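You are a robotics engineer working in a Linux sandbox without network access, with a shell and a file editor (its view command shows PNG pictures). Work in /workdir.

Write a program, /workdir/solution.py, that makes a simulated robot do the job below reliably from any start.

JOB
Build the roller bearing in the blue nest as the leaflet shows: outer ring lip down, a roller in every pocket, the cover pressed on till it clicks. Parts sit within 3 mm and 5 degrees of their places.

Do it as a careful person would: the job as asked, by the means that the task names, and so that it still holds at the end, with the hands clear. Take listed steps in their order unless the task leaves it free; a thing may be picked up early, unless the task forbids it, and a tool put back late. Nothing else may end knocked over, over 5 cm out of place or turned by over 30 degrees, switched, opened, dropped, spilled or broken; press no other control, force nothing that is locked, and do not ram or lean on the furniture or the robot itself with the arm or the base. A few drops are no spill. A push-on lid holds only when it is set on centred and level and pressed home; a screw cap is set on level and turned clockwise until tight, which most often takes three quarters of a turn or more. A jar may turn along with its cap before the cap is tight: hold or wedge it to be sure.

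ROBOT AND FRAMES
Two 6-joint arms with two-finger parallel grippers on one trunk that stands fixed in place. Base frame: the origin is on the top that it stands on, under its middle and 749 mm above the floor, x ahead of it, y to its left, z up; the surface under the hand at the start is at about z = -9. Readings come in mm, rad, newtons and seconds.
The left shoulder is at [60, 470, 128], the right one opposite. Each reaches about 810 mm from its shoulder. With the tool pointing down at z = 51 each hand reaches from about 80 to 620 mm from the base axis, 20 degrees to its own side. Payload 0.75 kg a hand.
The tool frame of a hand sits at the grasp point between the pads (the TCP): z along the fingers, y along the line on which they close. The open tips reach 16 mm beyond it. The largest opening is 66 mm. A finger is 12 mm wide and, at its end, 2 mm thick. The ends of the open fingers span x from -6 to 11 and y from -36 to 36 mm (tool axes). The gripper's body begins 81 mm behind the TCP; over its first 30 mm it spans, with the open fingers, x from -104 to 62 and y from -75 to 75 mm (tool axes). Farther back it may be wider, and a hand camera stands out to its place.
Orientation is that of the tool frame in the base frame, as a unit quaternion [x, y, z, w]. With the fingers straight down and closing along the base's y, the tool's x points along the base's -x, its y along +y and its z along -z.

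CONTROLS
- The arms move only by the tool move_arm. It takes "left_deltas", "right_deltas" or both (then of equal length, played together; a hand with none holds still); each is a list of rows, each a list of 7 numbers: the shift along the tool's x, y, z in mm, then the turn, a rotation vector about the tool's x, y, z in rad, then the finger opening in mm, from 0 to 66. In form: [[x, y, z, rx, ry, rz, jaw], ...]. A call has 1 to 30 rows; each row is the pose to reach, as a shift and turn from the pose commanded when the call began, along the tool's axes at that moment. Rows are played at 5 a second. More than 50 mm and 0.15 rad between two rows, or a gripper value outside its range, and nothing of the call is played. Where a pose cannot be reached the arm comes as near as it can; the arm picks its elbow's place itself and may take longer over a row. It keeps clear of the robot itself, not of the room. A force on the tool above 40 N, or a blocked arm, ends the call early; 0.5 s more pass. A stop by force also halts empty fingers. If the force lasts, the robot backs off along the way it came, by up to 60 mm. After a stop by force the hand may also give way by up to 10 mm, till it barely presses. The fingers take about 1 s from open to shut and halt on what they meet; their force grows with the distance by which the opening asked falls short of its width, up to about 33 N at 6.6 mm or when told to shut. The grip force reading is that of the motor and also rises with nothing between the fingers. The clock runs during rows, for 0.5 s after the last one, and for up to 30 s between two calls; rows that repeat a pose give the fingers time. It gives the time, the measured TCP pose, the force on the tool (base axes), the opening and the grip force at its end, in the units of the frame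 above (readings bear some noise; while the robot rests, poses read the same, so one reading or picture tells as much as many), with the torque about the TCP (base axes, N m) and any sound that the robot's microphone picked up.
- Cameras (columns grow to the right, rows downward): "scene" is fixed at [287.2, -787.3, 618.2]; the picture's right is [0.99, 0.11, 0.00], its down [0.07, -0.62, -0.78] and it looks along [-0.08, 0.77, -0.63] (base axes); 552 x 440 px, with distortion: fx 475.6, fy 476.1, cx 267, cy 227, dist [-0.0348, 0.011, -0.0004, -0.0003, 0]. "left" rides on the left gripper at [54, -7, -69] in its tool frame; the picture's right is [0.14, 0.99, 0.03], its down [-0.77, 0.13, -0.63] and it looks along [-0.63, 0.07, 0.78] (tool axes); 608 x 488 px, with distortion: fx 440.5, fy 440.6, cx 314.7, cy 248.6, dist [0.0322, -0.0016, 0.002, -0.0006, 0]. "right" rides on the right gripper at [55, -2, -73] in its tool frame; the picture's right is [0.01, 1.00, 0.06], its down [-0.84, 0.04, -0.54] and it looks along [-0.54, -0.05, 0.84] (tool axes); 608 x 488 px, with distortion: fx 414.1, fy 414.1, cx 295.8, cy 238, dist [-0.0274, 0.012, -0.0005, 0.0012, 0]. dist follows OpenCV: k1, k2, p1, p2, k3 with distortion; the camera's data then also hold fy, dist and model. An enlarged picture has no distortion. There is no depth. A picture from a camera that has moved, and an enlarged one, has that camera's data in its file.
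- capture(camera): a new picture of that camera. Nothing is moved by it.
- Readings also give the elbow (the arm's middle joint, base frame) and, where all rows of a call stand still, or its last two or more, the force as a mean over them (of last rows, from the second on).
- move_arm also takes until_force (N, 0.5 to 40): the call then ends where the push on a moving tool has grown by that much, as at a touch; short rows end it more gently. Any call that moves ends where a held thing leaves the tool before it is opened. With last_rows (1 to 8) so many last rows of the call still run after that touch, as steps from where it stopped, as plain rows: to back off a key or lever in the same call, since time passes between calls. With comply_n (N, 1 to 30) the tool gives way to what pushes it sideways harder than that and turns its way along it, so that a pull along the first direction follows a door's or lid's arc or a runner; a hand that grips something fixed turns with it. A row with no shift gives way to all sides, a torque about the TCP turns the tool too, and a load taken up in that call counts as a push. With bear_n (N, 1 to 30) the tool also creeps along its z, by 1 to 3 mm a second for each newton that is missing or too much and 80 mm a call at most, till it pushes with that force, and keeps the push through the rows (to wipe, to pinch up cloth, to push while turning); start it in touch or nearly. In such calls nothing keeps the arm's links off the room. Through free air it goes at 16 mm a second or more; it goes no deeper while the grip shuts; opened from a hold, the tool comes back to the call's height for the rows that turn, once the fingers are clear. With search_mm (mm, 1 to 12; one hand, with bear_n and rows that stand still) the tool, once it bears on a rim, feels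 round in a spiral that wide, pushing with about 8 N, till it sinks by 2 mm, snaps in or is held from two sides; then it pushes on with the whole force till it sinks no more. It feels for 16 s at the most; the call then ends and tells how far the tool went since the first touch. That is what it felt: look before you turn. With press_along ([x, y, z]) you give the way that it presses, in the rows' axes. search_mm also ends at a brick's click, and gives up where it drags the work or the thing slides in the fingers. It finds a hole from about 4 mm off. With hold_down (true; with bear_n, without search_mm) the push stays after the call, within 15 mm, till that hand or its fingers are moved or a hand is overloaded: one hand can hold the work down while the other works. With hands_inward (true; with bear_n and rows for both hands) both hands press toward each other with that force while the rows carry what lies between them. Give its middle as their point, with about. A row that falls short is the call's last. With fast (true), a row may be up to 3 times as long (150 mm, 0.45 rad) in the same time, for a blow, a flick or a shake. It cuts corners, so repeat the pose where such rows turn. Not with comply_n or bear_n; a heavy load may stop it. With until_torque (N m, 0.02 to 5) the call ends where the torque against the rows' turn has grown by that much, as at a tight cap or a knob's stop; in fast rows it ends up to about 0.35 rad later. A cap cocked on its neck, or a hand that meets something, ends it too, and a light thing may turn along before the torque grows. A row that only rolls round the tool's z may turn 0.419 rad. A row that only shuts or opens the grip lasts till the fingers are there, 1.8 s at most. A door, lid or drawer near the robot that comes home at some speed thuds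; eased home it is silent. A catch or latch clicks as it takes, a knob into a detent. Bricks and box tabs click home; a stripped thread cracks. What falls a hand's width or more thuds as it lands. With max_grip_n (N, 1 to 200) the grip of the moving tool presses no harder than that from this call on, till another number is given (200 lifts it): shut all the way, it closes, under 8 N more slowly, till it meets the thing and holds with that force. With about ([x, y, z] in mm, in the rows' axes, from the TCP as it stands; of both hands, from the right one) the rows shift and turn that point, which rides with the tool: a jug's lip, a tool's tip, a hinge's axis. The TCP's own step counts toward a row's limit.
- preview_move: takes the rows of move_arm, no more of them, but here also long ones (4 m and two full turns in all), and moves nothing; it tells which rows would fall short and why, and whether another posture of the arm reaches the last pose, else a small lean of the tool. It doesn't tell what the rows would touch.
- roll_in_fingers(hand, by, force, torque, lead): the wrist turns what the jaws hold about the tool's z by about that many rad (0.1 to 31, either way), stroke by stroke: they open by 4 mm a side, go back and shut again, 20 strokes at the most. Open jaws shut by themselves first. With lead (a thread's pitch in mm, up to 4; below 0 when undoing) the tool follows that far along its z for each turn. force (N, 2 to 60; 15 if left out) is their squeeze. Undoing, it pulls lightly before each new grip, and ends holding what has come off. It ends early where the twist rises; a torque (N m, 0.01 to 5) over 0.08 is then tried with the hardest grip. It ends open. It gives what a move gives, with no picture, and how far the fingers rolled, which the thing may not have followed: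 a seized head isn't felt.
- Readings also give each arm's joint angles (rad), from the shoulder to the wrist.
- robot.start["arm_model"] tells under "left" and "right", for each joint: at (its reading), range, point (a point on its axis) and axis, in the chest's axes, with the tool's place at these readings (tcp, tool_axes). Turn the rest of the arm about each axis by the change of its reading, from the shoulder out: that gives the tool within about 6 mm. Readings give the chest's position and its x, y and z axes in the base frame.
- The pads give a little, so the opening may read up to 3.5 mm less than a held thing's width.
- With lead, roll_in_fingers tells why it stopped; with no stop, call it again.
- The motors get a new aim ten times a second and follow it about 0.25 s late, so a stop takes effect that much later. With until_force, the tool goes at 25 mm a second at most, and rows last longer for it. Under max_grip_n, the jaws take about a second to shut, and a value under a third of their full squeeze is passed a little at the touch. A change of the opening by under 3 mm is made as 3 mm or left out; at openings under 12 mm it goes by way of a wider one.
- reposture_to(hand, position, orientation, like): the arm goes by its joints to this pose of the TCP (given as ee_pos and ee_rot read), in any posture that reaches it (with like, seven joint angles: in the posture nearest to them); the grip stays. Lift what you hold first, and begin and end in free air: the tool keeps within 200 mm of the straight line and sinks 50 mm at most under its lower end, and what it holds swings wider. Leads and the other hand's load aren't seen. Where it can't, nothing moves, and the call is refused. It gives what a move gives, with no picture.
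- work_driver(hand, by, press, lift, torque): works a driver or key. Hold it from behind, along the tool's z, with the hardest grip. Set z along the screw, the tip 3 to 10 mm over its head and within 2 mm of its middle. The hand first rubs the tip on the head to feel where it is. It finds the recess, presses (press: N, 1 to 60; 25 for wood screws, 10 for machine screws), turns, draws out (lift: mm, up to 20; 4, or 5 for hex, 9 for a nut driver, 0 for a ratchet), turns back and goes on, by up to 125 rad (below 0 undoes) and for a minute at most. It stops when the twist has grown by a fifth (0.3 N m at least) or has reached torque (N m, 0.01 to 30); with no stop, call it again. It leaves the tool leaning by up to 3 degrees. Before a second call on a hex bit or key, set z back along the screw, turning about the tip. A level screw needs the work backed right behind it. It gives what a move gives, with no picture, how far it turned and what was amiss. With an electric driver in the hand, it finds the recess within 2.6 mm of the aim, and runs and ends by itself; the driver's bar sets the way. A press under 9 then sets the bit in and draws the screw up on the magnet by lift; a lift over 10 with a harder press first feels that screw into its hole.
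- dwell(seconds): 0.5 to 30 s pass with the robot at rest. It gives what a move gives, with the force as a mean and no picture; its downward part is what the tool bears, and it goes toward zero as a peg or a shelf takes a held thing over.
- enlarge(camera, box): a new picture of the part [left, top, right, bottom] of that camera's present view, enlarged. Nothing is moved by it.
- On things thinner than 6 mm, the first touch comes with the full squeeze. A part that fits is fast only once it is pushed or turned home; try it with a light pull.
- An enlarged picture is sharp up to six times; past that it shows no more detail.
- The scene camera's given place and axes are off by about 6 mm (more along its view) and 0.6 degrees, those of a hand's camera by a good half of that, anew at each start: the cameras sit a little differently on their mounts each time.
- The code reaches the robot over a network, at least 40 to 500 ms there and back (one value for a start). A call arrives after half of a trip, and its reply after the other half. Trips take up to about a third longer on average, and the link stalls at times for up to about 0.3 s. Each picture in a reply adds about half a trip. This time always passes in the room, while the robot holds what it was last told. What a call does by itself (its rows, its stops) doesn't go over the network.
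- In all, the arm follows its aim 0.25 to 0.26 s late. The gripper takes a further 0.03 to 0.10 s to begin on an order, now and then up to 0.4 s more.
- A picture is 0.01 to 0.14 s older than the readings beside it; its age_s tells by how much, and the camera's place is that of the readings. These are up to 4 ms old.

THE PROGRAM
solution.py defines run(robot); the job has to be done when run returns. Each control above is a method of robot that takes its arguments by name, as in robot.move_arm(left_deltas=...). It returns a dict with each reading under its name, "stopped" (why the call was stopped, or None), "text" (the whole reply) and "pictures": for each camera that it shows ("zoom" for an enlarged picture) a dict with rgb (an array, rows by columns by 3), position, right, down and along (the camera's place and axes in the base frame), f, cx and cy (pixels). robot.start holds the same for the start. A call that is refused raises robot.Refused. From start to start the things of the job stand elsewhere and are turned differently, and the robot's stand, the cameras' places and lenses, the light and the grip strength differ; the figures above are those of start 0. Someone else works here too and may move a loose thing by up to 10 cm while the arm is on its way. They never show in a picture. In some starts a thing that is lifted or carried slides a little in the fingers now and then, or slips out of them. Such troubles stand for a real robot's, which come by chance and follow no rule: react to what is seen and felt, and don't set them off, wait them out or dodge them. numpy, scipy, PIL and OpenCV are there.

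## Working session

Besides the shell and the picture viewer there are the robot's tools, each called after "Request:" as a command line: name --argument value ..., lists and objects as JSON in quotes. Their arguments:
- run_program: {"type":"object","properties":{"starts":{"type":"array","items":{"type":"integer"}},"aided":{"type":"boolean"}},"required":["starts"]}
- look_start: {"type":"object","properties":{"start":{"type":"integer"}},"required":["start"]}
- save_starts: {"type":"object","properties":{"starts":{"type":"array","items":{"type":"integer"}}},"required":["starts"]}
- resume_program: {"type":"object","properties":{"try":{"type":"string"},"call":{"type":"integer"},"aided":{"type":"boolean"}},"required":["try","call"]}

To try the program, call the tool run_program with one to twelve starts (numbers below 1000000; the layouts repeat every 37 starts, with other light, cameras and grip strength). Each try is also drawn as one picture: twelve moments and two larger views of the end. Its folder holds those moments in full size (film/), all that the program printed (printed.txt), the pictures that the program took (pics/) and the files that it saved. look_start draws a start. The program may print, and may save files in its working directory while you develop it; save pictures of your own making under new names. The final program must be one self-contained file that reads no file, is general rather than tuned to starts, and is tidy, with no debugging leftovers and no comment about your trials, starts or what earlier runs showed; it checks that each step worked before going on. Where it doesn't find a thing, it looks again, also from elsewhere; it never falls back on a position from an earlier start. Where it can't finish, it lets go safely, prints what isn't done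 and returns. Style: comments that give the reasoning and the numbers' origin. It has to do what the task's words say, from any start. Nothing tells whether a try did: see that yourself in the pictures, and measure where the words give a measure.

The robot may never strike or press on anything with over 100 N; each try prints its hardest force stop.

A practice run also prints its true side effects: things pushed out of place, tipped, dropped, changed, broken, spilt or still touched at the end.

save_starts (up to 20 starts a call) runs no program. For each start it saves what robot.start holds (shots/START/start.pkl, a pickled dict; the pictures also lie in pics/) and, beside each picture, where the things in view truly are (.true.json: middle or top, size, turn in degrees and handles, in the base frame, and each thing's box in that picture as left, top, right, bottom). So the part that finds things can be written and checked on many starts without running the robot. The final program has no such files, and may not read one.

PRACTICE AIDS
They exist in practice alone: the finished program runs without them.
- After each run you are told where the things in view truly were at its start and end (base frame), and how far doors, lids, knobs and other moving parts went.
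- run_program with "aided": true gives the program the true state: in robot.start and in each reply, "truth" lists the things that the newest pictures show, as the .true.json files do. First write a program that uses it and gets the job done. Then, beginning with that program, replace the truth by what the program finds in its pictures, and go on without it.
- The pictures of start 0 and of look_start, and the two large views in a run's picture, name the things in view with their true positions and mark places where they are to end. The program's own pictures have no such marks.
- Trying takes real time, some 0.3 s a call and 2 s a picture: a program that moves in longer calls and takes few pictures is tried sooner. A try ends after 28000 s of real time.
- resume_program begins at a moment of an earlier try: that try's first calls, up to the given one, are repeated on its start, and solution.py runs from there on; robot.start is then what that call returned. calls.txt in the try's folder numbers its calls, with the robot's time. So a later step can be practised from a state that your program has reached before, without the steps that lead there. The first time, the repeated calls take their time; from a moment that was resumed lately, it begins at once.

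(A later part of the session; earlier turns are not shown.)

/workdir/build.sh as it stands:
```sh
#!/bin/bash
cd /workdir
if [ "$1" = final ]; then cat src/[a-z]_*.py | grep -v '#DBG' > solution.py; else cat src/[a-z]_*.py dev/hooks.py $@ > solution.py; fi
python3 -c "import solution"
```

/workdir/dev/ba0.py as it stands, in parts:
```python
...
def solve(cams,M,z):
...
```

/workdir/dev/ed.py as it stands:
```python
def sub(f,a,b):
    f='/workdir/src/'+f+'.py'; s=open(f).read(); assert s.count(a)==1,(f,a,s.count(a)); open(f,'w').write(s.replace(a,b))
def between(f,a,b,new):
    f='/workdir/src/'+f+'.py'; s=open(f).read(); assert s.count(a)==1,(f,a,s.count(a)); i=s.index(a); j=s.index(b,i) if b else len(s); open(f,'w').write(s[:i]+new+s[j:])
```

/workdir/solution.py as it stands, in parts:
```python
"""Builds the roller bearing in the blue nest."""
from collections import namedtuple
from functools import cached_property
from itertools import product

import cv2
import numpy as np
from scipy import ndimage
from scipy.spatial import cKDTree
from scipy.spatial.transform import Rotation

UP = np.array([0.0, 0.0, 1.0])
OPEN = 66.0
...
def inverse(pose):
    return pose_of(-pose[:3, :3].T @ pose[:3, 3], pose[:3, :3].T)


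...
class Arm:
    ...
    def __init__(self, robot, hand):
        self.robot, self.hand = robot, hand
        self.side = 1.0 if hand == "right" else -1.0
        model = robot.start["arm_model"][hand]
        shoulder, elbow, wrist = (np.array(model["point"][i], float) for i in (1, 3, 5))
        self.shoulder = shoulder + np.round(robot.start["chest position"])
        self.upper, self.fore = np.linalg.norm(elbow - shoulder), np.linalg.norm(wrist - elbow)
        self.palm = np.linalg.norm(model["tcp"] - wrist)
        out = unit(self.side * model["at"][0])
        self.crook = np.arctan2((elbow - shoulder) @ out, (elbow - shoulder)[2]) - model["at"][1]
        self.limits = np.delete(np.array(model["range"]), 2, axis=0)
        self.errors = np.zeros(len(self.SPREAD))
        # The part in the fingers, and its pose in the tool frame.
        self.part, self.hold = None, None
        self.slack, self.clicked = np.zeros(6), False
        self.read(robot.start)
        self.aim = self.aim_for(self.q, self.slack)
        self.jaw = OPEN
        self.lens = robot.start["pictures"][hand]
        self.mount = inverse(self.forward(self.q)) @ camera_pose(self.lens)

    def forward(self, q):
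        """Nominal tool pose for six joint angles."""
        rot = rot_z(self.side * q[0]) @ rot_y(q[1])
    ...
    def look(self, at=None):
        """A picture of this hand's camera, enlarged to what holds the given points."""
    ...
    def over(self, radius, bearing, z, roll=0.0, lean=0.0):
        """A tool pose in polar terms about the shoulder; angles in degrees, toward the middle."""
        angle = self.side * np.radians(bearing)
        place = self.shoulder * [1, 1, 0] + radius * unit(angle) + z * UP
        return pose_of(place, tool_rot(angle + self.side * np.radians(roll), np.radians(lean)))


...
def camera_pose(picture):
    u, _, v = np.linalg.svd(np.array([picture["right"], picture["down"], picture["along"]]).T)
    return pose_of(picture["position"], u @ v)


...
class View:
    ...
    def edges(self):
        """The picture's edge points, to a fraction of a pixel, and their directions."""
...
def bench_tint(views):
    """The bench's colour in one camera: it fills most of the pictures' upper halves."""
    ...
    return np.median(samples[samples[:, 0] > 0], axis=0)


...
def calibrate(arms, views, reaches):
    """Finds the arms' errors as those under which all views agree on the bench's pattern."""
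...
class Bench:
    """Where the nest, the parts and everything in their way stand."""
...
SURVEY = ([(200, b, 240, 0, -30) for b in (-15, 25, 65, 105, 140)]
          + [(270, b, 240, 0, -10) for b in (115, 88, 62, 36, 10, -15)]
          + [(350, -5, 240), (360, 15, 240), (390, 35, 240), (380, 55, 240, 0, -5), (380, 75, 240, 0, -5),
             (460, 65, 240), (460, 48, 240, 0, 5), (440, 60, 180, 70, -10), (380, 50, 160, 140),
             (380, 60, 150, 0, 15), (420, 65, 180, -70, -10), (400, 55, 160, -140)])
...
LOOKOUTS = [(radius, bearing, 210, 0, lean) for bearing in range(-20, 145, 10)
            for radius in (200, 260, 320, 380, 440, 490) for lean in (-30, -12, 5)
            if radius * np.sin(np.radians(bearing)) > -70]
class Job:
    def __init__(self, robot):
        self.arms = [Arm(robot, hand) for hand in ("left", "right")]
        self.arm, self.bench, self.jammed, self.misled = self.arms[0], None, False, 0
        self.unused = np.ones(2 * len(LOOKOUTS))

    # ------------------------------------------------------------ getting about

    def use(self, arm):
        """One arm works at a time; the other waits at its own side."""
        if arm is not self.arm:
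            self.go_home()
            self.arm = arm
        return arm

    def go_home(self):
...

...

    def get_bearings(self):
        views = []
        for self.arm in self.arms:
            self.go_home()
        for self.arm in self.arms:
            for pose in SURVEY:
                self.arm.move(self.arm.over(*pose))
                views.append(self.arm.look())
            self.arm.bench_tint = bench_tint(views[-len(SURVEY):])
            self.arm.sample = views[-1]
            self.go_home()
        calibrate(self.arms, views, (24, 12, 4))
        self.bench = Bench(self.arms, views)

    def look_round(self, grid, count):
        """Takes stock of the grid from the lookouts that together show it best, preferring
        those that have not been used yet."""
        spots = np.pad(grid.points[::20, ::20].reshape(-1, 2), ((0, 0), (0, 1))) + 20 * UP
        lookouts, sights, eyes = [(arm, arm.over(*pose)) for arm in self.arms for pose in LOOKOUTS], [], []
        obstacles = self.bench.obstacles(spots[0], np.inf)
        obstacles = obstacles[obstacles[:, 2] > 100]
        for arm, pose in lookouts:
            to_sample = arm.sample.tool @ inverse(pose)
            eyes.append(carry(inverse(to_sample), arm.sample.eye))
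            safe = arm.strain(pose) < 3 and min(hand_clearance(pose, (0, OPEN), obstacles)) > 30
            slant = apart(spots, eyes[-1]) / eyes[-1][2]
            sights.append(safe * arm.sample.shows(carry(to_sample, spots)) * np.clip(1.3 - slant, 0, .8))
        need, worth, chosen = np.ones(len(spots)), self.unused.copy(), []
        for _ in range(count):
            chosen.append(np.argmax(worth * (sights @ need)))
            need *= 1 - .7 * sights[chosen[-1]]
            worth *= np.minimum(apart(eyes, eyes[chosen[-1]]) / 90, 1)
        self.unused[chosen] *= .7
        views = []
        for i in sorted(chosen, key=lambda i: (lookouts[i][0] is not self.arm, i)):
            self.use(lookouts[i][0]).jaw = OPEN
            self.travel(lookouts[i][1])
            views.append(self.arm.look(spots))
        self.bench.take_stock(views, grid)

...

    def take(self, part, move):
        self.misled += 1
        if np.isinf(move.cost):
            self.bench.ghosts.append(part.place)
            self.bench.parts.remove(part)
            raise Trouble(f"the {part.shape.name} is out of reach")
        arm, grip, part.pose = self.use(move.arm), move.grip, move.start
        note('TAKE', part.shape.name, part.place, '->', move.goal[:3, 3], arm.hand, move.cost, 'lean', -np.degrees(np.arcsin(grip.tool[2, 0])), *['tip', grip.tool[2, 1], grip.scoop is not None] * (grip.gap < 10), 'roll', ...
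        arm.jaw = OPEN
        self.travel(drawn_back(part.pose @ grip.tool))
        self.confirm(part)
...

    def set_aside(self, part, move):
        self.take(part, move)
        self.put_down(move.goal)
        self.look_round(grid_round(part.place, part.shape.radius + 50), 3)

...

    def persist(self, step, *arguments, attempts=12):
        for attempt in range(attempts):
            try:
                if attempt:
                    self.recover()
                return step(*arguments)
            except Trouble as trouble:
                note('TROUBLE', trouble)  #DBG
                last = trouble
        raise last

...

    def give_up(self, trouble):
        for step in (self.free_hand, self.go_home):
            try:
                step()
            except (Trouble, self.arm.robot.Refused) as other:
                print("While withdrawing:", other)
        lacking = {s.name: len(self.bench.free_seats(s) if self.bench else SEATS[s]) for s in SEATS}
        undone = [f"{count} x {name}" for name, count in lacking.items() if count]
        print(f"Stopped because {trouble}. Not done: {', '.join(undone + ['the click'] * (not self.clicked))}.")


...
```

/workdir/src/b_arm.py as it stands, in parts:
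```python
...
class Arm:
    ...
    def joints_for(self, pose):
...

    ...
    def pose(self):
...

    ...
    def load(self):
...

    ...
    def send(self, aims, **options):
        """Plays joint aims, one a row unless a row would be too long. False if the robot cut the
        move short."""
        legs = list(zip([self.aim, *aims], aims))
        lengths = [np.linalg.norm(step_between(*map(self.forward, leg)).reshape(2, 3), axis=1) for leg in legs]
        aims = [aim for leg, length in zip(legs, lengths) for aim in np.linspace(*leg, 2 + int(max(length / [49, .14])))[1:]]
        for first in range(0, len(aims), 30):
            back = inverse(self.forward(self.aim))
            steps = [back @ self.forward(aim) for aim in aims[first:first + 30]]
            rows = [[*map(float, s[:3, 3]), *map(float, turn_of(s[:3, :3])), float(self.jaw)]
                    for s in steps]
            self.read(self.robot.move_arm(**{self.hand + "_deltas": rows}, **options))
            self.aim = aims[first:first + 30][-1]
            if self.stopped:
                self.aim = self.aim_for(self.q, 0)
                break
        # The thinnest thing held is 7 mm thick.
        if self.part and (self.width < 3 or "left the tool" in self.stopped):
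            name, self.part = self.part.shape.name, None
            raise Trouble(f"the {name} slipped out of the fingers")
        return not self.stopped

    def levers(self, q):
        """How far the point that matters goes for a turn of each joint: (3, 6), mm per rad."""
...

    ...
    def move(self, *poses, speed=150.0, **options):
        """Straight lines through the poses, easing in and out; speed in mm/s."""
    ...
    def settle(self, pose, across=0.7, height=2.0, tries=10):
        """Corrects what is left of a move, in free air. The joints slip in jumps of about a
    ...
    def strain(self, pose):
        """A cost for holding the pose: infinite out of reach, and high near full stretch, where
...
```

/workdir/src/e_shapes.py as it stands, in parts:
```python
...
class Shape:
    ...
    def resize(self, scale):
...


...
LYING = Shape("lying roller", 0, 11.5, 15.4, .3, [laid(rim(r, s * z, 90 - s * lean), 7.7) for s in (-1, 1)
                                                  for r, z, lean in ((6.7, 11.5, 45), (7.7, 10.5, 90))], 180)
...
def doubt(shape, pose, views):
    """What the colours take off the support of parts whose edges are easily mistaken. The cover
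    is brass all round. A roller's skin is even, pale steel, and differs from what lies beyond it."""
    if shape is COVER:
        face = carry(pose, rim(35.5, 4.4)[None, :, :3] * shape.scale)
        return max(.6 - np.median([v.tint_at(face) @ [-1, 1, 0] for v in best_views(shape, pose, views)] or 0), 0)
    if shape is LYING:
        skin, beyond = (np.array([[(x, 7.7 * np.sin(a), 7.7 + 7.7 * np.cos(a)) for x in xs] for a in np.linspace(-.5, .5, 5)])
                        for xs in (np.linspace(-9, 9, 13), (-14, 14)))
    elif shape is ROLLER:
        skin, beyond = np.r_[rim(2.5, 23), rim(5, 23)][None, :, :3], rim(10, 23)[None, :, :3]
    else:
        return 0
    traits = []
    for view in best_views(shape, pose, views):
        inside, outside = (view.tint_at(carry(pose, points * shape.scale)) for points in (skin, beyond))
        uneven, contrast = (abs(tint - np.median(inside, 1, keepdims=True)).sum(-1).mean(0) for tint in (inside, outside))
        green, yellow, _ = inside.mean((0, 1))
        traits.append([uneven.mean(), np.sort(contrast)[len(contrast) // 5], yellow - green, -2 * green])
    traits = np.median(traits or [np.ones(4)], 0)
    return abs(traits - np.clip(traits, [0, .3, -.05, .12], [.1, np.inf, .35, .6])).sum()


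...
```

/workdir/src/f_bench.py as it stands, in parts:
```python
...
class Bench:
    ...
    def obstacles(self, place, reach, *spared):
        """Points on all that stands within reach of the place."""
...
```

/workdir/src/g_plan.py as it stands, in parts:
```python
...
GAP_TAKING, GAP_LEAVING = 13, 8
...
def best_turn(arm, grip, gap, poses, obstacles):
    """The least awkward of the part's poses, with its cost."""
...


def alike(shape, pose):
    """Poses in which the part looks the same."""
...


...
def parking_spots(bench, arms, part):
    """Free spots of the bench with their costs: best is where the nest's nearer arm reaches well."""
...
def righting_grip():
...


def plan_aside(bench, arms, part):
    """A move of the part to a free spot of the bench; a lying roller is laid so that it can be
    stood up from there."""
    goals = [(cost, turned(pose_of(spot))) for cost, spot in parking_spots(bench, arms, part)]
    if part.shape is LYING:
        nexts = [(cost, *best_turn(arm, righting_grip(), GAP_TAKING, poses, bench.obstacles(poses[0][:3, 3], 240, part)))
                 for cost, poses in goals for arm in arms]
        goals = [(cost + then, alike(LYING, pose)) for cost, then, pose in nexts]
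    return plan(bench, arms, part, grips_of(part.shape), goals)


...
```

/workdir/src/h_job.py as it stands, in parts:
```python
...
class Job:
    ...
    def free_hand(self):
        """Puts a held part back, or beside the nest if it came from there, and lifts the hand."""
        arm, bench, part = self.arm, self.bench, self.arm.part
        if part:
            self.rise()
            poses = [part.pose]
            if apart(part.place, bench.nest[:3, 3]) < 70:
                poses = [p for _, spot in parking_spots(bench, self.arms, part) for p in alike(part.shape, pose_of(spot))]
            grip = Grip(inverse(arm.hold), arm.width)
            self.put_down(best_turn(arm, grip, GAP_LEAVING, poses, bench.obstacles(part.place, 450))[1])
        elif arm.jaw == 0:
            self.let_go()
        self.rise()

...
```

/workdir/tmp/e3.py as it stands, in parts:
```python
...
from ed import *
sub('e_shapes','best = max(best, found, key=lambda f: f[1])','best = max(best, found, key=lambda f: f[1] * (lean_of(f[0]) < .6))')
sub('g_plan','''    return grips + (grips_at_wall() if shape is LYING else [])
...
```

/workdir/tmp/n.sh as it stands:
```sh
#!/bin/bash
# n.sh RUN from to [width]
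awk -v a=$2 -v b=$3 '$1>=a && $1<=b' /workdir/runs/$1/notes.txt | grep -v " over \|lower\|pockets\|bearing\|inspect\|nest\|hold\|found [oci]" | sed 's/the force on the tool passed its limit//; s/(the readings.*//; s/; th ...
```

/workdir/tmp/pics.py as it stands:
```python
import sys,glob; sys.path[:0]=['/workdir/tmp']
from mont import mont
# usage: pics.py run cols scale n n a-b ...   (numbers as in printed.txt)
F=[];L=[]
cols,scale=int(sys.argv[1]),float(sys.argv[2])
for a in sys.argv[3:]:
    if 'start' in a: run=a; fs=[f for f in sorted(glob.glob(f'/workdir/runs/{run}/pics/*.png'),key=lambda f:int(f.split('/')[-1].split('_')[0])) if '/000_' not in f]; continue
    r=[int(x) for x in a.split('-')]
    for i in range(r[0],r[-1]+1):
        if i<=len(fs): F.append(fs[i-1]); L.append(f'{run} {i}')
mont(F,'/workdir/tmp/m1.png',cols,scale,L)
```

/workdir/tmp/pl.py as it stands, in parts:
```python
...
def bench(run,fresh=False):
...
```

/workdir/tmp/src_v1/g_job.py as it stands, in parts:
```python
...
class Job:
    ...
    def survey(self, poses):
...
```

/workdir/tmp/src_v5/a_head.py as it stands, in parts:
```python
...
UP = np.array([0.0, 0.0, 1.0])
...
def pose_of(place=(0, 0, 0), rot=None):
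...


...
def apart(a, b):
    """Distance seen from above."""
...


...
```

```bash
cd /workdir && python3 - <<'EOF'
import sys; sys.path.insert(0,'dev')
from ed import *
between('h_job','''        # They get there in a straight''','''        way = UP''','')
between('h_job','''        halfway = nudged''','''        arm.settle(above, 1.5, 3)''','''        arm.move(high, above, speed=60)
''')
between('b_arm','''    def strain''','''    def set_jaw''','''    def strain(self, pose):
        """A cost for holding the pose: infinite out of reach, and high near the arm's own foot and
        near full stretch, where it moves in larger jumps and its friction can read as a force
        that stops it."""
        q = self.joints_for(pose)
        spare = self.upper + self.fore - np.linalg.norm(pose[:3, 3] - pose[:3, 2] * self.palm - self.shoulder)
        room = np.min(np.minimum(q - self.limits[:, 0], self.limits[:, 1] - q))
        # The robot keeps the hand this far from the arm's foot, as preview_move tells.
        gap = apart(pose[:3, 3], self.shoulder) - 125 - 30 * min(abs(q[5]), 1)
        if spare < 8 or room < .04 or gap < 0:
            return np.inf
        return ((max(100 - spare, 0) / 27) ** 2 + (max(.3 - room, 0) / .2) ** 2 + (max(35 - gap, 0) / 10) ** 2
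                + (q[5] / 2) ** 2)

''')
EOF
cat > tmp/band.py <<'EOF'
import sys,pickle,glob,numpy as np
np.set_printoptions(suppress=True,precision=1,linewidth=200)
for f in sorted(glob.glob(f'runs/{sys.argv[1]}*/log.pkl')):
    L=pickle.load(open(f,'rb'))
    for hand in ('left','right'):
        F=[x for x in L['follows'] if x[0]==hand and x[1] and x[2] and x[3]==2]
        if len(F)<12: continue
        out=[]
        for j in range(3):
            rev=[(x[8][j]-x[7][j])*x[5][j]*1e3 for x in F if x[4][j]!=x[5][j]]
            out.append('%3d %5.1f %4.1f'%(len(rev),np.mean(rev or 0),np.std(rev or 0)))
        print(f.split('/')[1],hand[0],'%3d'%len(F),' | '.join(out),F[-1][10])
EOF
python3 tmp/band.py 029
```

```text
029_start37 l  71  20  -0.7  1.5 |  20  -0.1  3.2 |  20  -1.5  5.2 1
029_start37 r 107  20  -0.4  1.9 |  41   1.7  3.3 |  37  -1.8  4.5 1
029_start42 l  79  24  -1.7  1.8 |  34   2.4  3.6 |  32  -2.1  3.7 1
029_start42 r  35  14   0.4  2.2 |  16   2.0  2.8 |  12  -3.4  3.5 1
029_start43 l  81  15   0.0  1.6 |  35   0.5  2.3 |  28  -3.4  3.7 1
029_start43 r  49  10  -0.3  2.7 |  14   0.1  3.1 |  22  -1.5  5.2 1
029_start49 l  23   7   0.9  3.4 |   4  -1.9  1.4 |   6  -1.2  3.9 1
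029_start49 r 113  25  -0.7  2.1 |  41   0.9  3.0 |  36  -3.5  4.2 1
029_start53 l  48  13  -0.7  2.5 |  19  -0.4  2.7 |  16  -1.8  6.7 1
029_start53 r  94  20  -0.3  2.4 |  33   1.2  3.7 |  33  -1.3  5.7 1
029_start61 l  64  17  -0.4  1.3 |  21  -0.2  1.4 |  10  -5.4  4.3 1
029_start61 r  84  21  -0.5  2.1 |  39   1.1  3.1 |  27  -4.3  3.9 1
029_start65 l  53  24   0.3  3.1 |  16  -0.4  4.6 |  14  -4.0  6.1 1
029_start65 r  97  27  -0.6  1.5 |  46   1.2  3.6 |  32  -5.4  6.9 1
029_start68 l  38   8  -0.3  2.4 |  12   0.7  2.7 |  11  -3.9  3.5 1
029_start68 r  99  24  -0.3  1.6 |  37   0.8  2.9 |  27  -3.6  3.9 1
029_start71 l  72  20  -0.5  1.3 |  24  -0.0  2.8 |  20  -2.4  2.9 1
029_start71 r  75  19  -0.4  1.3 |  29   0.1  3.4 |  22  -3.6  6.3 1
029_start72 l  25   9  -0.3  1.1 |   4  -0.0  2.4 |   8  -4.6  6.5 1
029_start72 r  81  28  -0.6  1.8 |  32   1.6  3.2 |  22  -4.3  4.6 1
029_start74 l  47  11  -1.0  2.2 |  19   0.8  3.0 |  14  -2.4  3.3 1
029_start74 r  81  18  -1.0  2.1 |  32   1.4  3.8 |  25  -2.6  4.7 1
```

```bash
cd /workdir && python3 - <<'EOF'
import sys; sys.path.insert(0,'dev')
from ed import *
between('b_arm','''        before, stalls = np.inf, 0''','''            if not left or stalls''','''        before, stalls = np.zeros(3), 0
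        for left in range(tries, -1, -1):
            miss, turn = np.split(self.miss(pose), 2)
            far, askew = np.linalg.norm(miss), np.linalg.norm(turn) > .025
            if np.hypot(*miss[:2]) < across and abs(miss[2]) < height and not askew:
                return True
            stalls = stalls + 1 if far > 3.5 and np.linalg.norm(miss - before) < .4 * far else 0
            # Only half of a wide overshoot is taken back, or the hand could swing to and fro.
            share = .5 if far > 2.5 and miss @ before < 0 else 1
            before, goal = miss, self.joints_for(pose)
            if not askew:
                # The wrist is left alone, and the height if it will do: each joint adds its own jump.
                step = share * miss * [1, 1, abs(miss[2]) > .7 * height]
                goal = self.q + np.r_[np.linalg.solve(self.levers(self.q)[:, :3], step), 0, 0, 0]
''')
EOF
tmp/n.sh 029_start65 76 86 170; python3 tmp/pics.py 4 .6 029_start65 78-85
```

```text
 77 TAKE roller [387.0 -68.8 0.0] -> [237.6 -56.3 15.8] right 3.50 lean 12.00 roll [-56.00 7.00]
 78   see [-0.9 0.6 0.0] 0.86 0.01
 78   at grip [0.9 -0.3 -0.5 -0.1 0.0 -0.2]
 78   shut -15.98
 78 TROUBLE the fingers did not close on the roller
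 84 found roller [457.8 -60.9 -0.2] 0.61
 84 found roller [386.1 -68.2 0.0] 0.37
 84 found lying roller [286.3 20.9 -0.0] 0.35
 84 TAKE roller [457.8 -60.9 -0.2] -> [237.6 -56.3 15.8] right 5.68 lean 24.00 roll [2.00 10.00]
 85   see [0.3 0.2 0.0] 0.81 0.00
 85   at grip [0.3 -0.4 0.4 -0.2 0.0 0.1]
 85   shut -1.38
 86   way [12 12 12 12 11.36]
```

```bash
cd /workdir && python3 - <<'EOF'
import sys; sys.path.insert(0,'dev')
from ed import *
sub('a_head','"""Builds the roller bearing in the blue nest."""','''"""Builds the roller bearing in the blue nest.

Both hands' cameras first survey the bench. Making their pictures agree on its stains calibrates
the arms, and the parts are found by laying their round edges on the pictures' edges. They go in
as the leaflet shows: outer ring (lip down), cage, ten rollers, cover (pressed till it clicks),
inner ring. Each is measured before it is taken, in the fingers, and in its seat. After a step that
went wrong the robot frees its hand, looks round and plans that step anew.

Lengths are in mm, forces in N. A fit's "support" is the share of a shape's edge points that the
pictures confirm: 0.6 or more for a part in plain view, about 0.3 for a chance likeness. The
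thresholds on it lie in between, lower for shapes with few or half hidden edges.
"""''')
between('h_job','''        self.arm, self.bench, self.jammed''','''    # ------------------------------------------------------------ getting about''','''        self.arm, self.bench = self.arms[0], None
        # Whether the last part is stuck above its seat, and how many grips in a row have failed.
        self.jammed, self.misled = False, 0
        # How much each arm's lookouts are still worth: less with each use.
        self.unused = np.ones(2 * len(LOOKOUTS))

''')
between('h_job','''    def get_bearings(self):''','''    def look_round''','''    def survey(self, turn):
        """Calibrated views of the whole bench, from the survey's poses swung by so many degrees."""
        views = []
        for self.arm in self.arms:
            self.go_home()
        for self.arm in self.arms:
            for radius, bearing, *rest in SURVEY:
                self.arm.move(self.arm.over(radius, bearing + turn, *rest))
                views.append(self.arm.look())
            self.arm.bench_tint, self.arm.sample = bench_tint(views[-len(SURVEY):]), views[-1]
            self.go_home()
        calibrate(self.arms, views, (24, 12, 4))
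        return views

    def get_bearings(self):
        """Maps the bench, and once more from other places if the nest does not show."""
        try:
            self.bench = Bench(self.arms, self.survey(0))
        except Trouble:
            self.bench = Bench(self.arms, self.survey(6))

''')
sub('h_job','''    def take(self, part, move):
''','''    def take(self, part, move):
        """Looks at the part closely, grips it as the move has it, and lifts it."""
''')
sub('b_arm','''        self.mount = inverse(self.forward(self.q)) @ camera_pose(self.lens)
''','''        self.mount = inverse(self.forward(self.q)) @ camera_pose(self.lens)
        # From the survey: the bench's colour in this camera, and a view past the open fingers.
        self.bench_tint, self.sample = None, None
''')
sub('h_job','''    def set_aside(self, part, move):
''','''    def set_aside(self, part, move):
        """Moves a part to a free spot of the bench, and sees how it has come to rest."""
''')
sub('h_job','''    def persist(self, step, *arguments, attempts=12):
''','''    def persist(self, step, *arguments, attempts=12):
        """Repeats a step till it works, with a fresh look before each new attempt."""
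''')
sub('h_job','''    def give_up(self, trouble):
''','''    def give_up(self, trouble):
        """Lets go, withdraws and tells what is not done."""
''')
EOF
./build.sh final; awk 'length>120 {print FILENAME": "FNR": "length}' solution.py; python3 -m pyflakes solution.py; grep -n -i "start\b\|trial\|earlier\|run " solution.py | cut -c1-140
```

```text
solution.py: 236: 125
solution.py: 767: 126
solution.py: 776: 122
solution.py: 1193: 121
solution.py: 1355: 123
solution.py: 1599: 122
150:        model = robot.start["arm_model"][hand]
152:        self.shoulder = shoulder + np.round(robot.start["chest position"])
162:        self.read(robot.start)
165:        self.lens = robot.start["pictures"][hand]
324:    def swing(self, start, end):
325:        """Poses from start to end round the shoulder, with the wrist rolling within its range."""
327:        for pose in (start, end):
510:    """Square cells on the bench; columns run along x, rows along y."""
1073:Move = namedtuple("Move", "cost arm grip start goal")
1160:            taking, start = best_turn(arm, grip, grip.gap, alike(part.shape, part.pose), here)
1167:                        best = Move(cost + 1.5 * setting, arm, grip, start, goal)
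1406:    def feel_down(self, start, end, part):
1408:        arm, way = self.arm, step_between(start, end)
1410:            step = nudged(start, share * way)
1427:        arm, grip, part.pose = self.use(move.arm), move.grip, move.start
python3.13: No module named pyflakes
```

```bash
cd /workdir && python3 - <<'EOF'
import sys; sys.path.insert(0,'dev')
from ed import *
sub('b_arm','''        aims = [aim for leg, length in zip(legs, lengths) for aim in np.linspace(*leg, 2 + int(max(length / [49, .14])))[1:]]
''','''        aims = [aim for leg, length in zip(legs, lengths)
                for aim in np.linspace(*leg, 2 + int(max(length / [49, .14])))[1:]]
''')
sub('e_shapes','''        skin, beyond = (np.array([[(x, 7.7 * np.sin(a), 7.7 + 7.7 * np.cos(a)) for x in xs] for a in np.linspace(-.5, .5, 5)])
''','''        crest = [(7.7 * np.sin(a), 7.7 + 7.7 * np.cos(a)) for a in np.linspace(-.5, .5, 5)]
        skin, beyond = (np.array([[(x, y, z) for x in xs] for y, z in crest])
''')
sub('e_shapes','''        uneven, contrast = (abs(tint - np.median(inside, 1, keepdims=True)).sum(-1).mean(0) for tint in (inside, outside))
''','''        usual = np.median(inside, 1, keepdims=True)
        uneven, contrast = (abs(tint - usual).sum(-1).mean(0) for tint in (inside, outside))
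''')
sub('g_plan','''        nexts = [(cost, *best_turn(arm, righting_grip(), GAP_TAKING, poses, bench.obstacles(poses[0][:3, 3], 240, part)))
''','''        nexts = [(cost, *best_turn(arm, RIGHTING, GAP_TAKING, poses, bench.obstacles(poses[0][:3, 3], 240, part)))
'''.replace('RIGHTING','grip'))
sub('g_plan','''    if part.shape is LYING:
        nexts''','''    if part.shape is LYING:
        grip = righting_grip()
        nexts''')
sub('h_job','''                poses = [p for _, spot in parking_spots(bench, self.arms, part) for p in alike(part.shape, pose_of(spot))]
''','''                poses = [pose for _, spot in parking_spots(bench, self.arms, part)
                         for pose in alike(part.shape, pose_of(spot))]
''')
EOF
./build.sh
```

```text
(no output)
```

Request:
run_program --starts '[75,79,86,90,96,98,105,108,109,111]'

```text
start 75: the program ran to its end; ended at 724 s after 461 calls; force stops 0; side effects: none; picture: runs/034_start75/film.png
truly, at the start (base frame, mm): outer ring middle [58.0, 145.0, 9.0], turned -119.0 degrees; brass cage middle [191.0, 334.0, 7.0], turned 156.0 degrees; bearing roller middle [59.0, -87.0, 5.0], turned 1.0 degrees; bearing roller middle [84.0, -200.0, 5.0], turned -84.0 degrees; bearing roller middle [299.0, -153.0, 5.0], turned 24.0 degrees; bearing roller middle [317.0, -267.0, 5.0], turned 155.0 degrees; bearing roller middle [323.0, -358.0, 5.0], turned 123.0 degrees; bearing roller middle [290.0, -316.0, 5.0], turned -45.0 degrees; bearing roller middle [324.0, -188.0, 5.0], turned 118.0 degrees; bearing roller middle [275.0, -229.0, 5.0], turned -115.0 degrees; bearing roller middle [367.0, -432.0, 5.0], turned 134.0 degrees; bearing roller middle [30.0, -252.0, 5.0], turned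 -172.0 degrees; inner ring middle [249.0, 174.0, 9.0], turned -162.0 degrees; brass cage cover middle [353.0, 264.0, 7.0], turned -58.0 degrees; leaflet middle [506.0, -153.0, 124.0], turned -98.0 degrees; wooden rest middle [354.0, 261.0, -1.0], turned -67.0 degrees
truly, at the end (base frame, mm): 
The bearing is built.
fitted 14 click True circles 4 presses 1 stops 0

start 79: the program ran to its end; ended at 713 s after 466 calls; force stops 0; side effects: none; picture: runs/034_start79/film.png
truly, at the start (base frame, mm): 
truly, at the end (base frame, mm): 
The bearing is built.
fitted 14 click True circles 4 presses 0 stops 0

start 86: the program ran to its end; ended at 682 s after 430 calls; force stops 0; side effects: none; picture: runs/034_start86/film.png
truly, at the start (base frame, mm): 
truly, at the end (base frame, mm): 
The bearing is built.
fitted 14 click True circles 2 presses 0 stops 0

start 90: the program ran to its end; ended at 836 s after 455 calls; force stops 0; side effects: none; picture: runs/034_start90/film.png
truly, at the start (base frame, mm): 
truly, at the end (base frame, mm): 
The bearing is built.
fitted 14 click True circles 2 presses 0 stops 0
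 50 the outer ring is not where it was seen

start 96: the program ran to its end; ended at 831 s after 463 calls; force stops 0; side effects: none; picture: runs/034_start96/film.png
truly, at the start (base frame, mm): 
truly, at the end (base frame, mm): 
The bearing is built.
fitted 14 click True circles 3 presses 0 stops 0
 56 the fingers did not close on the roller

start 98: the program ran to its end; ended at 893 s after 511 calls; force stops 0; side effects: none; picture: runs/034_start98/film.png
truly, at the start (base frame, mm): 
truly, at the end (base frame, mm): 
The bearing is built.
fitted 14 click True circles 5 presses 0 stops 0

start 105: the program ran to its end; ended at 879 s after 459 calls; force stops 0; side effects: none; picture: runs/034_start105/film.png
truly, at the start (base frame, mm): 
truly, at the end (base frame, mm): 
The bearing is built.
fitted 14 click True circles 1 presses 1 stops 0

start 108: the program ran to its end; ended at 813 s after 482 calls; force stops 0; side effects: none; picture: runs/034_start108/film.png
truly, at the start (base frame, mm): 
truly, at the end (base frame, mm): 
The bearing is built.
fitted 14 click True circles 2 presses 0 stops 0
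 54 the outer ring is not where it was seen

start 109: the program ran to its end; ended at 958 s after 611 calls; force stops 0; side effects: none; picture: runs/034_start109/film.png
truly, at the start (base frame, mm): 
truly, at the end (base frame, mm): 
The bearing is built.
fitted 14 click True circles 5 presses 0 stops 0

start 111: the program ran to its end; ended at 723 s after 444 calls; force stops 0; side effects: none; picture: runs/034_start111/film.png
truly, at the start (base frame, mm): 
truly, at the end (base frame, mm): 
The bearing is built.
fitted 14 click True circles 1 presses 0 stops 0
```

```bash
cd /workdir && cat > tmp/ends.py <<'EOF'
import sys,glob,cv2,numpy as np
ims=[]
for r in sys.argv[1:]:
  for d in sorted(glob.glob(f'runs/{r}_start*'),key=lambda d:int(d.split('start')[1])):
    fs=sorted(glob.glob(d+'/pics/*.png'),key=lambda f:int(f.split('/')[-1].split('_')[0]))
    im=cv2.resize(cv2.imread(fs[-1]),(300,240),interpolation=cv2.INTER_AREA); im=np.uint8(255*(im/255)**.75).copy()
    cv2.putText(im,d.split('/')[1],(3,14),0,.45,(0,255,255)); ims.append(im)
while len(ims)%5: ims.append(0*ims[0])
cv2.imwrite('tmp/m1.png',np.vstack([np.hstack(ims[i:i+5]) for i in range(0,len(ims),5)]))
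EOF
python3 tmp/ends.py 034; python3 tmp/marg.py 029 034; grep -c TAKE runs/034*/notes.txt | tr '\n' ' '
```

```text
runs/034_start105/notes.txt:14 runs/034_start108/notes.txt:16 runs/034_start109/notes.txt:18 runs/034_start111/notes.txt:14 runs/034_start75/notes.txt:14 runs/034_start79/notes.txt:14 runs/034_start86/notes.txt:14 runs/034_start90/notes.txt:15 runs/034_start96/notes.txt:15 runs/034_start98/notes.txt:14 Traceback (most recent call last):
  File "/workdir/tmp/marg.py", line 18, in <module>
    if w[1]=='nest': M['nest '+cur].append((num[3],t))
                                            ~~~^^^
IndexError: list index out of range
```

View /workdir/tmp/m1.png

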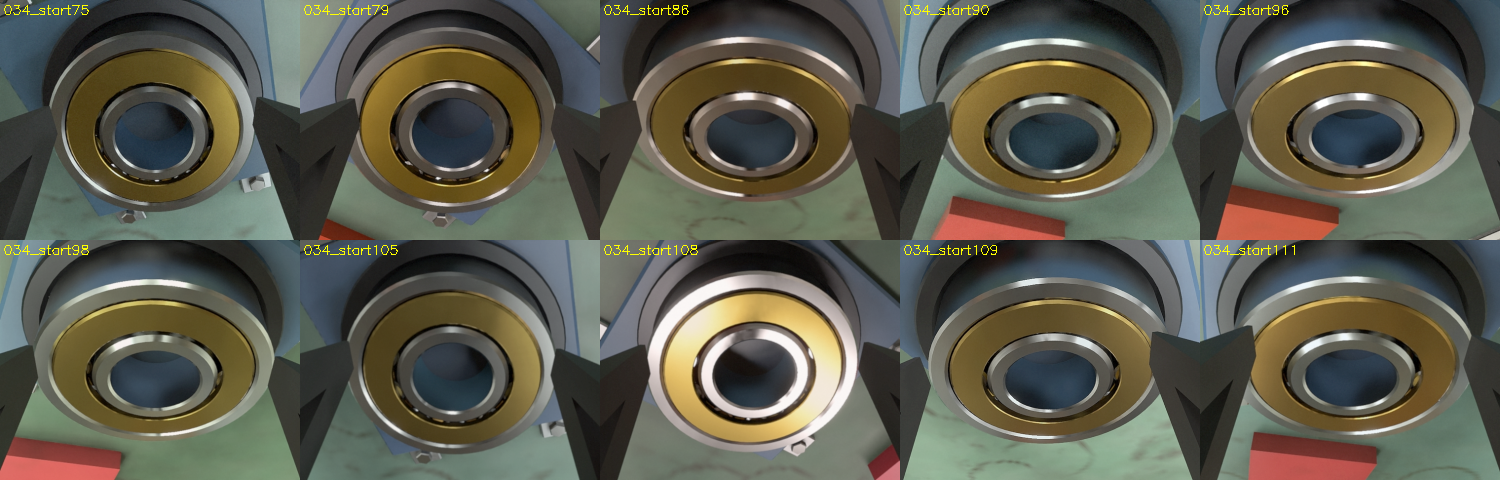

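```bash
cd /workdir && sed -i "/w\[1\]=='nest'/d" tmp/marg.py && python3 tmp/marg.py 029 034 | cut -c1-170; grep -h " lip " runs/029*/notes.txt runs/034*/notes.txt | awk '{print $3}' | sort -n | head -5 | tr '\n' ' '
```

```text
click 20 | 12.00(029_49:88) 12.00(029_61:88) | 17.00 | 17.00(034_96:95)
cost cage 23 | 2.13(029_42:52) 2.13(034_79:52) | 3.67 | 6.32(029_65:59)
cost cover 20 | 2.50(029_42:92) 2.53(034_79:85) | 4.89 | 12.81(029_49:85)
cost inner 21 | 2.13(029_42:96) 2.13(034_79:89) | 5.57 | 8.07(029_61:89)
cost lying 14 | 4.30(029_72:102) 4.66(029_65:97) | 6.52 | 20.33(029_72:435)
cost outer 24 | 2.16(029_42:49) 2.16(034_79:49) | 3.08 | 11.30(034_86:49)
cost roller 217 | 1.98(029_49:55) 2.00(029_49:58) | 3.33 | 10.08(029_42:89)
found cage 21 | 0.51(029_72:46) 0.52(029_49:46) | 0.58 | 0.67(029_71:46)
found cover 21 | 0.72(029_72:46) 0.73(029_37:46) | 0.77 | 0.83(029_68:46)
found inner 21 | 0.58(029_37:46) 0.59(029_72:46) | 0.71 | 0.82(029_68:46)
found outer 21 | 0.56(029_65:46) 0.59(029_72:46) | 0.69 | 0.83(034_105:46)
gone inner 1 | 0.04(029_43:94) | 0.04 | 0.04(029_43:94)
gone outer 2 | 0.04(034_108:54) 0.14(034_90:50) | 0.14 | 0.14(034_90:50)
gone roller 2 | -0.38(029_42:62) -0.11(029_65:105) | -0.11 | -0.11(029_65:105)
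hold cage 21 | 0.70(029_43:58) 0.70(029_65:61) | 0.81 | 0.89(029_61:54)
hold cover 20 | 0.74(029_49:87) 0.82(029_68:101) | 0.88 | 0.92(034_105:87)
hold inner 20 | 0.82(029_71:95) 0.82(034_90:98) | 0.88 | 0.93(034_108:102)
hold outer 21 | 0.70(029_72:51) 0.79(029_43:55) | 0.86 | 0.90(034_79:51)
hold roller 209 | 0.62(029_61:81) 0.64(029_53:81) | 0.80 | 0.88(034_98:78)
insp cage 22 | 0.70(029_37:55) 0.77(029_65:62) | 0.90 | 0.94(034_98:55)
insp cover 40 | 0.87(029_65:126) 0.88(034_105:89) | 0.94 | 0.95(034_98:88)
insp inner 23 | 0.86(029_43:103) 0.89(034_105:93) | 0.91 | 0.93(034_96:99)
insp outer 21 | 0.87(029_43:56) 0.87(029_49:52) | 0.93 | 0.96(029_42:52)
insp roller 209 | 0.55(034_109:58) 0.56(029_72:76) | 0.76 | 0.86(034_96:68)
lip 22 | 0.76(034_98:50) 0.77(029_49:50) | 0.89 | 0.92(029_37:50)
pocket empty 948 | -161.00(029_72:64) -161.00(034_109:61) | -57.00 | 3.00(034_96:74)
pocket full 1152 | 42.00(034_90:86) 43.00(029_61:82) | 69.00 | 83.00(034_111:58)
see cage 23 | 0.86(029_43:57) 0.86(029_72:53) | 0.89 | 0.94(029_61:53)
see cover 20 | 0.72(029_68:100) 0.79(034_108:97) | 0.92 | 0.96(029_61:86)
see inner 20 | 0.83(034_90:97) 0.85(029_43:101) | 0.95 | 0.96(034_79:90)
see lying 14 | 0.36(029_72:436) 0.44(029_65:94) | 0.76 | 0.82(034_109:95)
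see outer 22 | 0.75(029_72:50) 0.78(029_49:50) | 0.93 | 0.95(034_98:50)
see roller 215 | 0.65(034_90:72) 0.71(029_72:74) | 0.86 | 0.87(034_98:83)
shut cage 23 | -2.78(029_49:53) -2.76(034_90:60) | -2.66 | -2.49(034_75:53)
shut cover 20 | -1.00(034_109:102) -0.98(034_96:93) | -0.64 | 0.01(029_61:86)
shut inner 20 | -0.55(029_43:101) -0.41(034_109:106) | -0.28 | 0.77(029_71:94)
shut lying 14 | -15.63(029_72:436) -1.68(029_65:98) | -1.38 | -0.94(029_72:99)
shut outer 22 | -0.31(029_72:50) -0.24(034_98:50) | 0.03 | 0.18(034_79:50)
shut roller 215 | -15.98(029_65:78) -15.26(034_96:56) | -1.51 | -1.28(029_53:80)
0.76 0.77 0.77 0.80 0.82 
```

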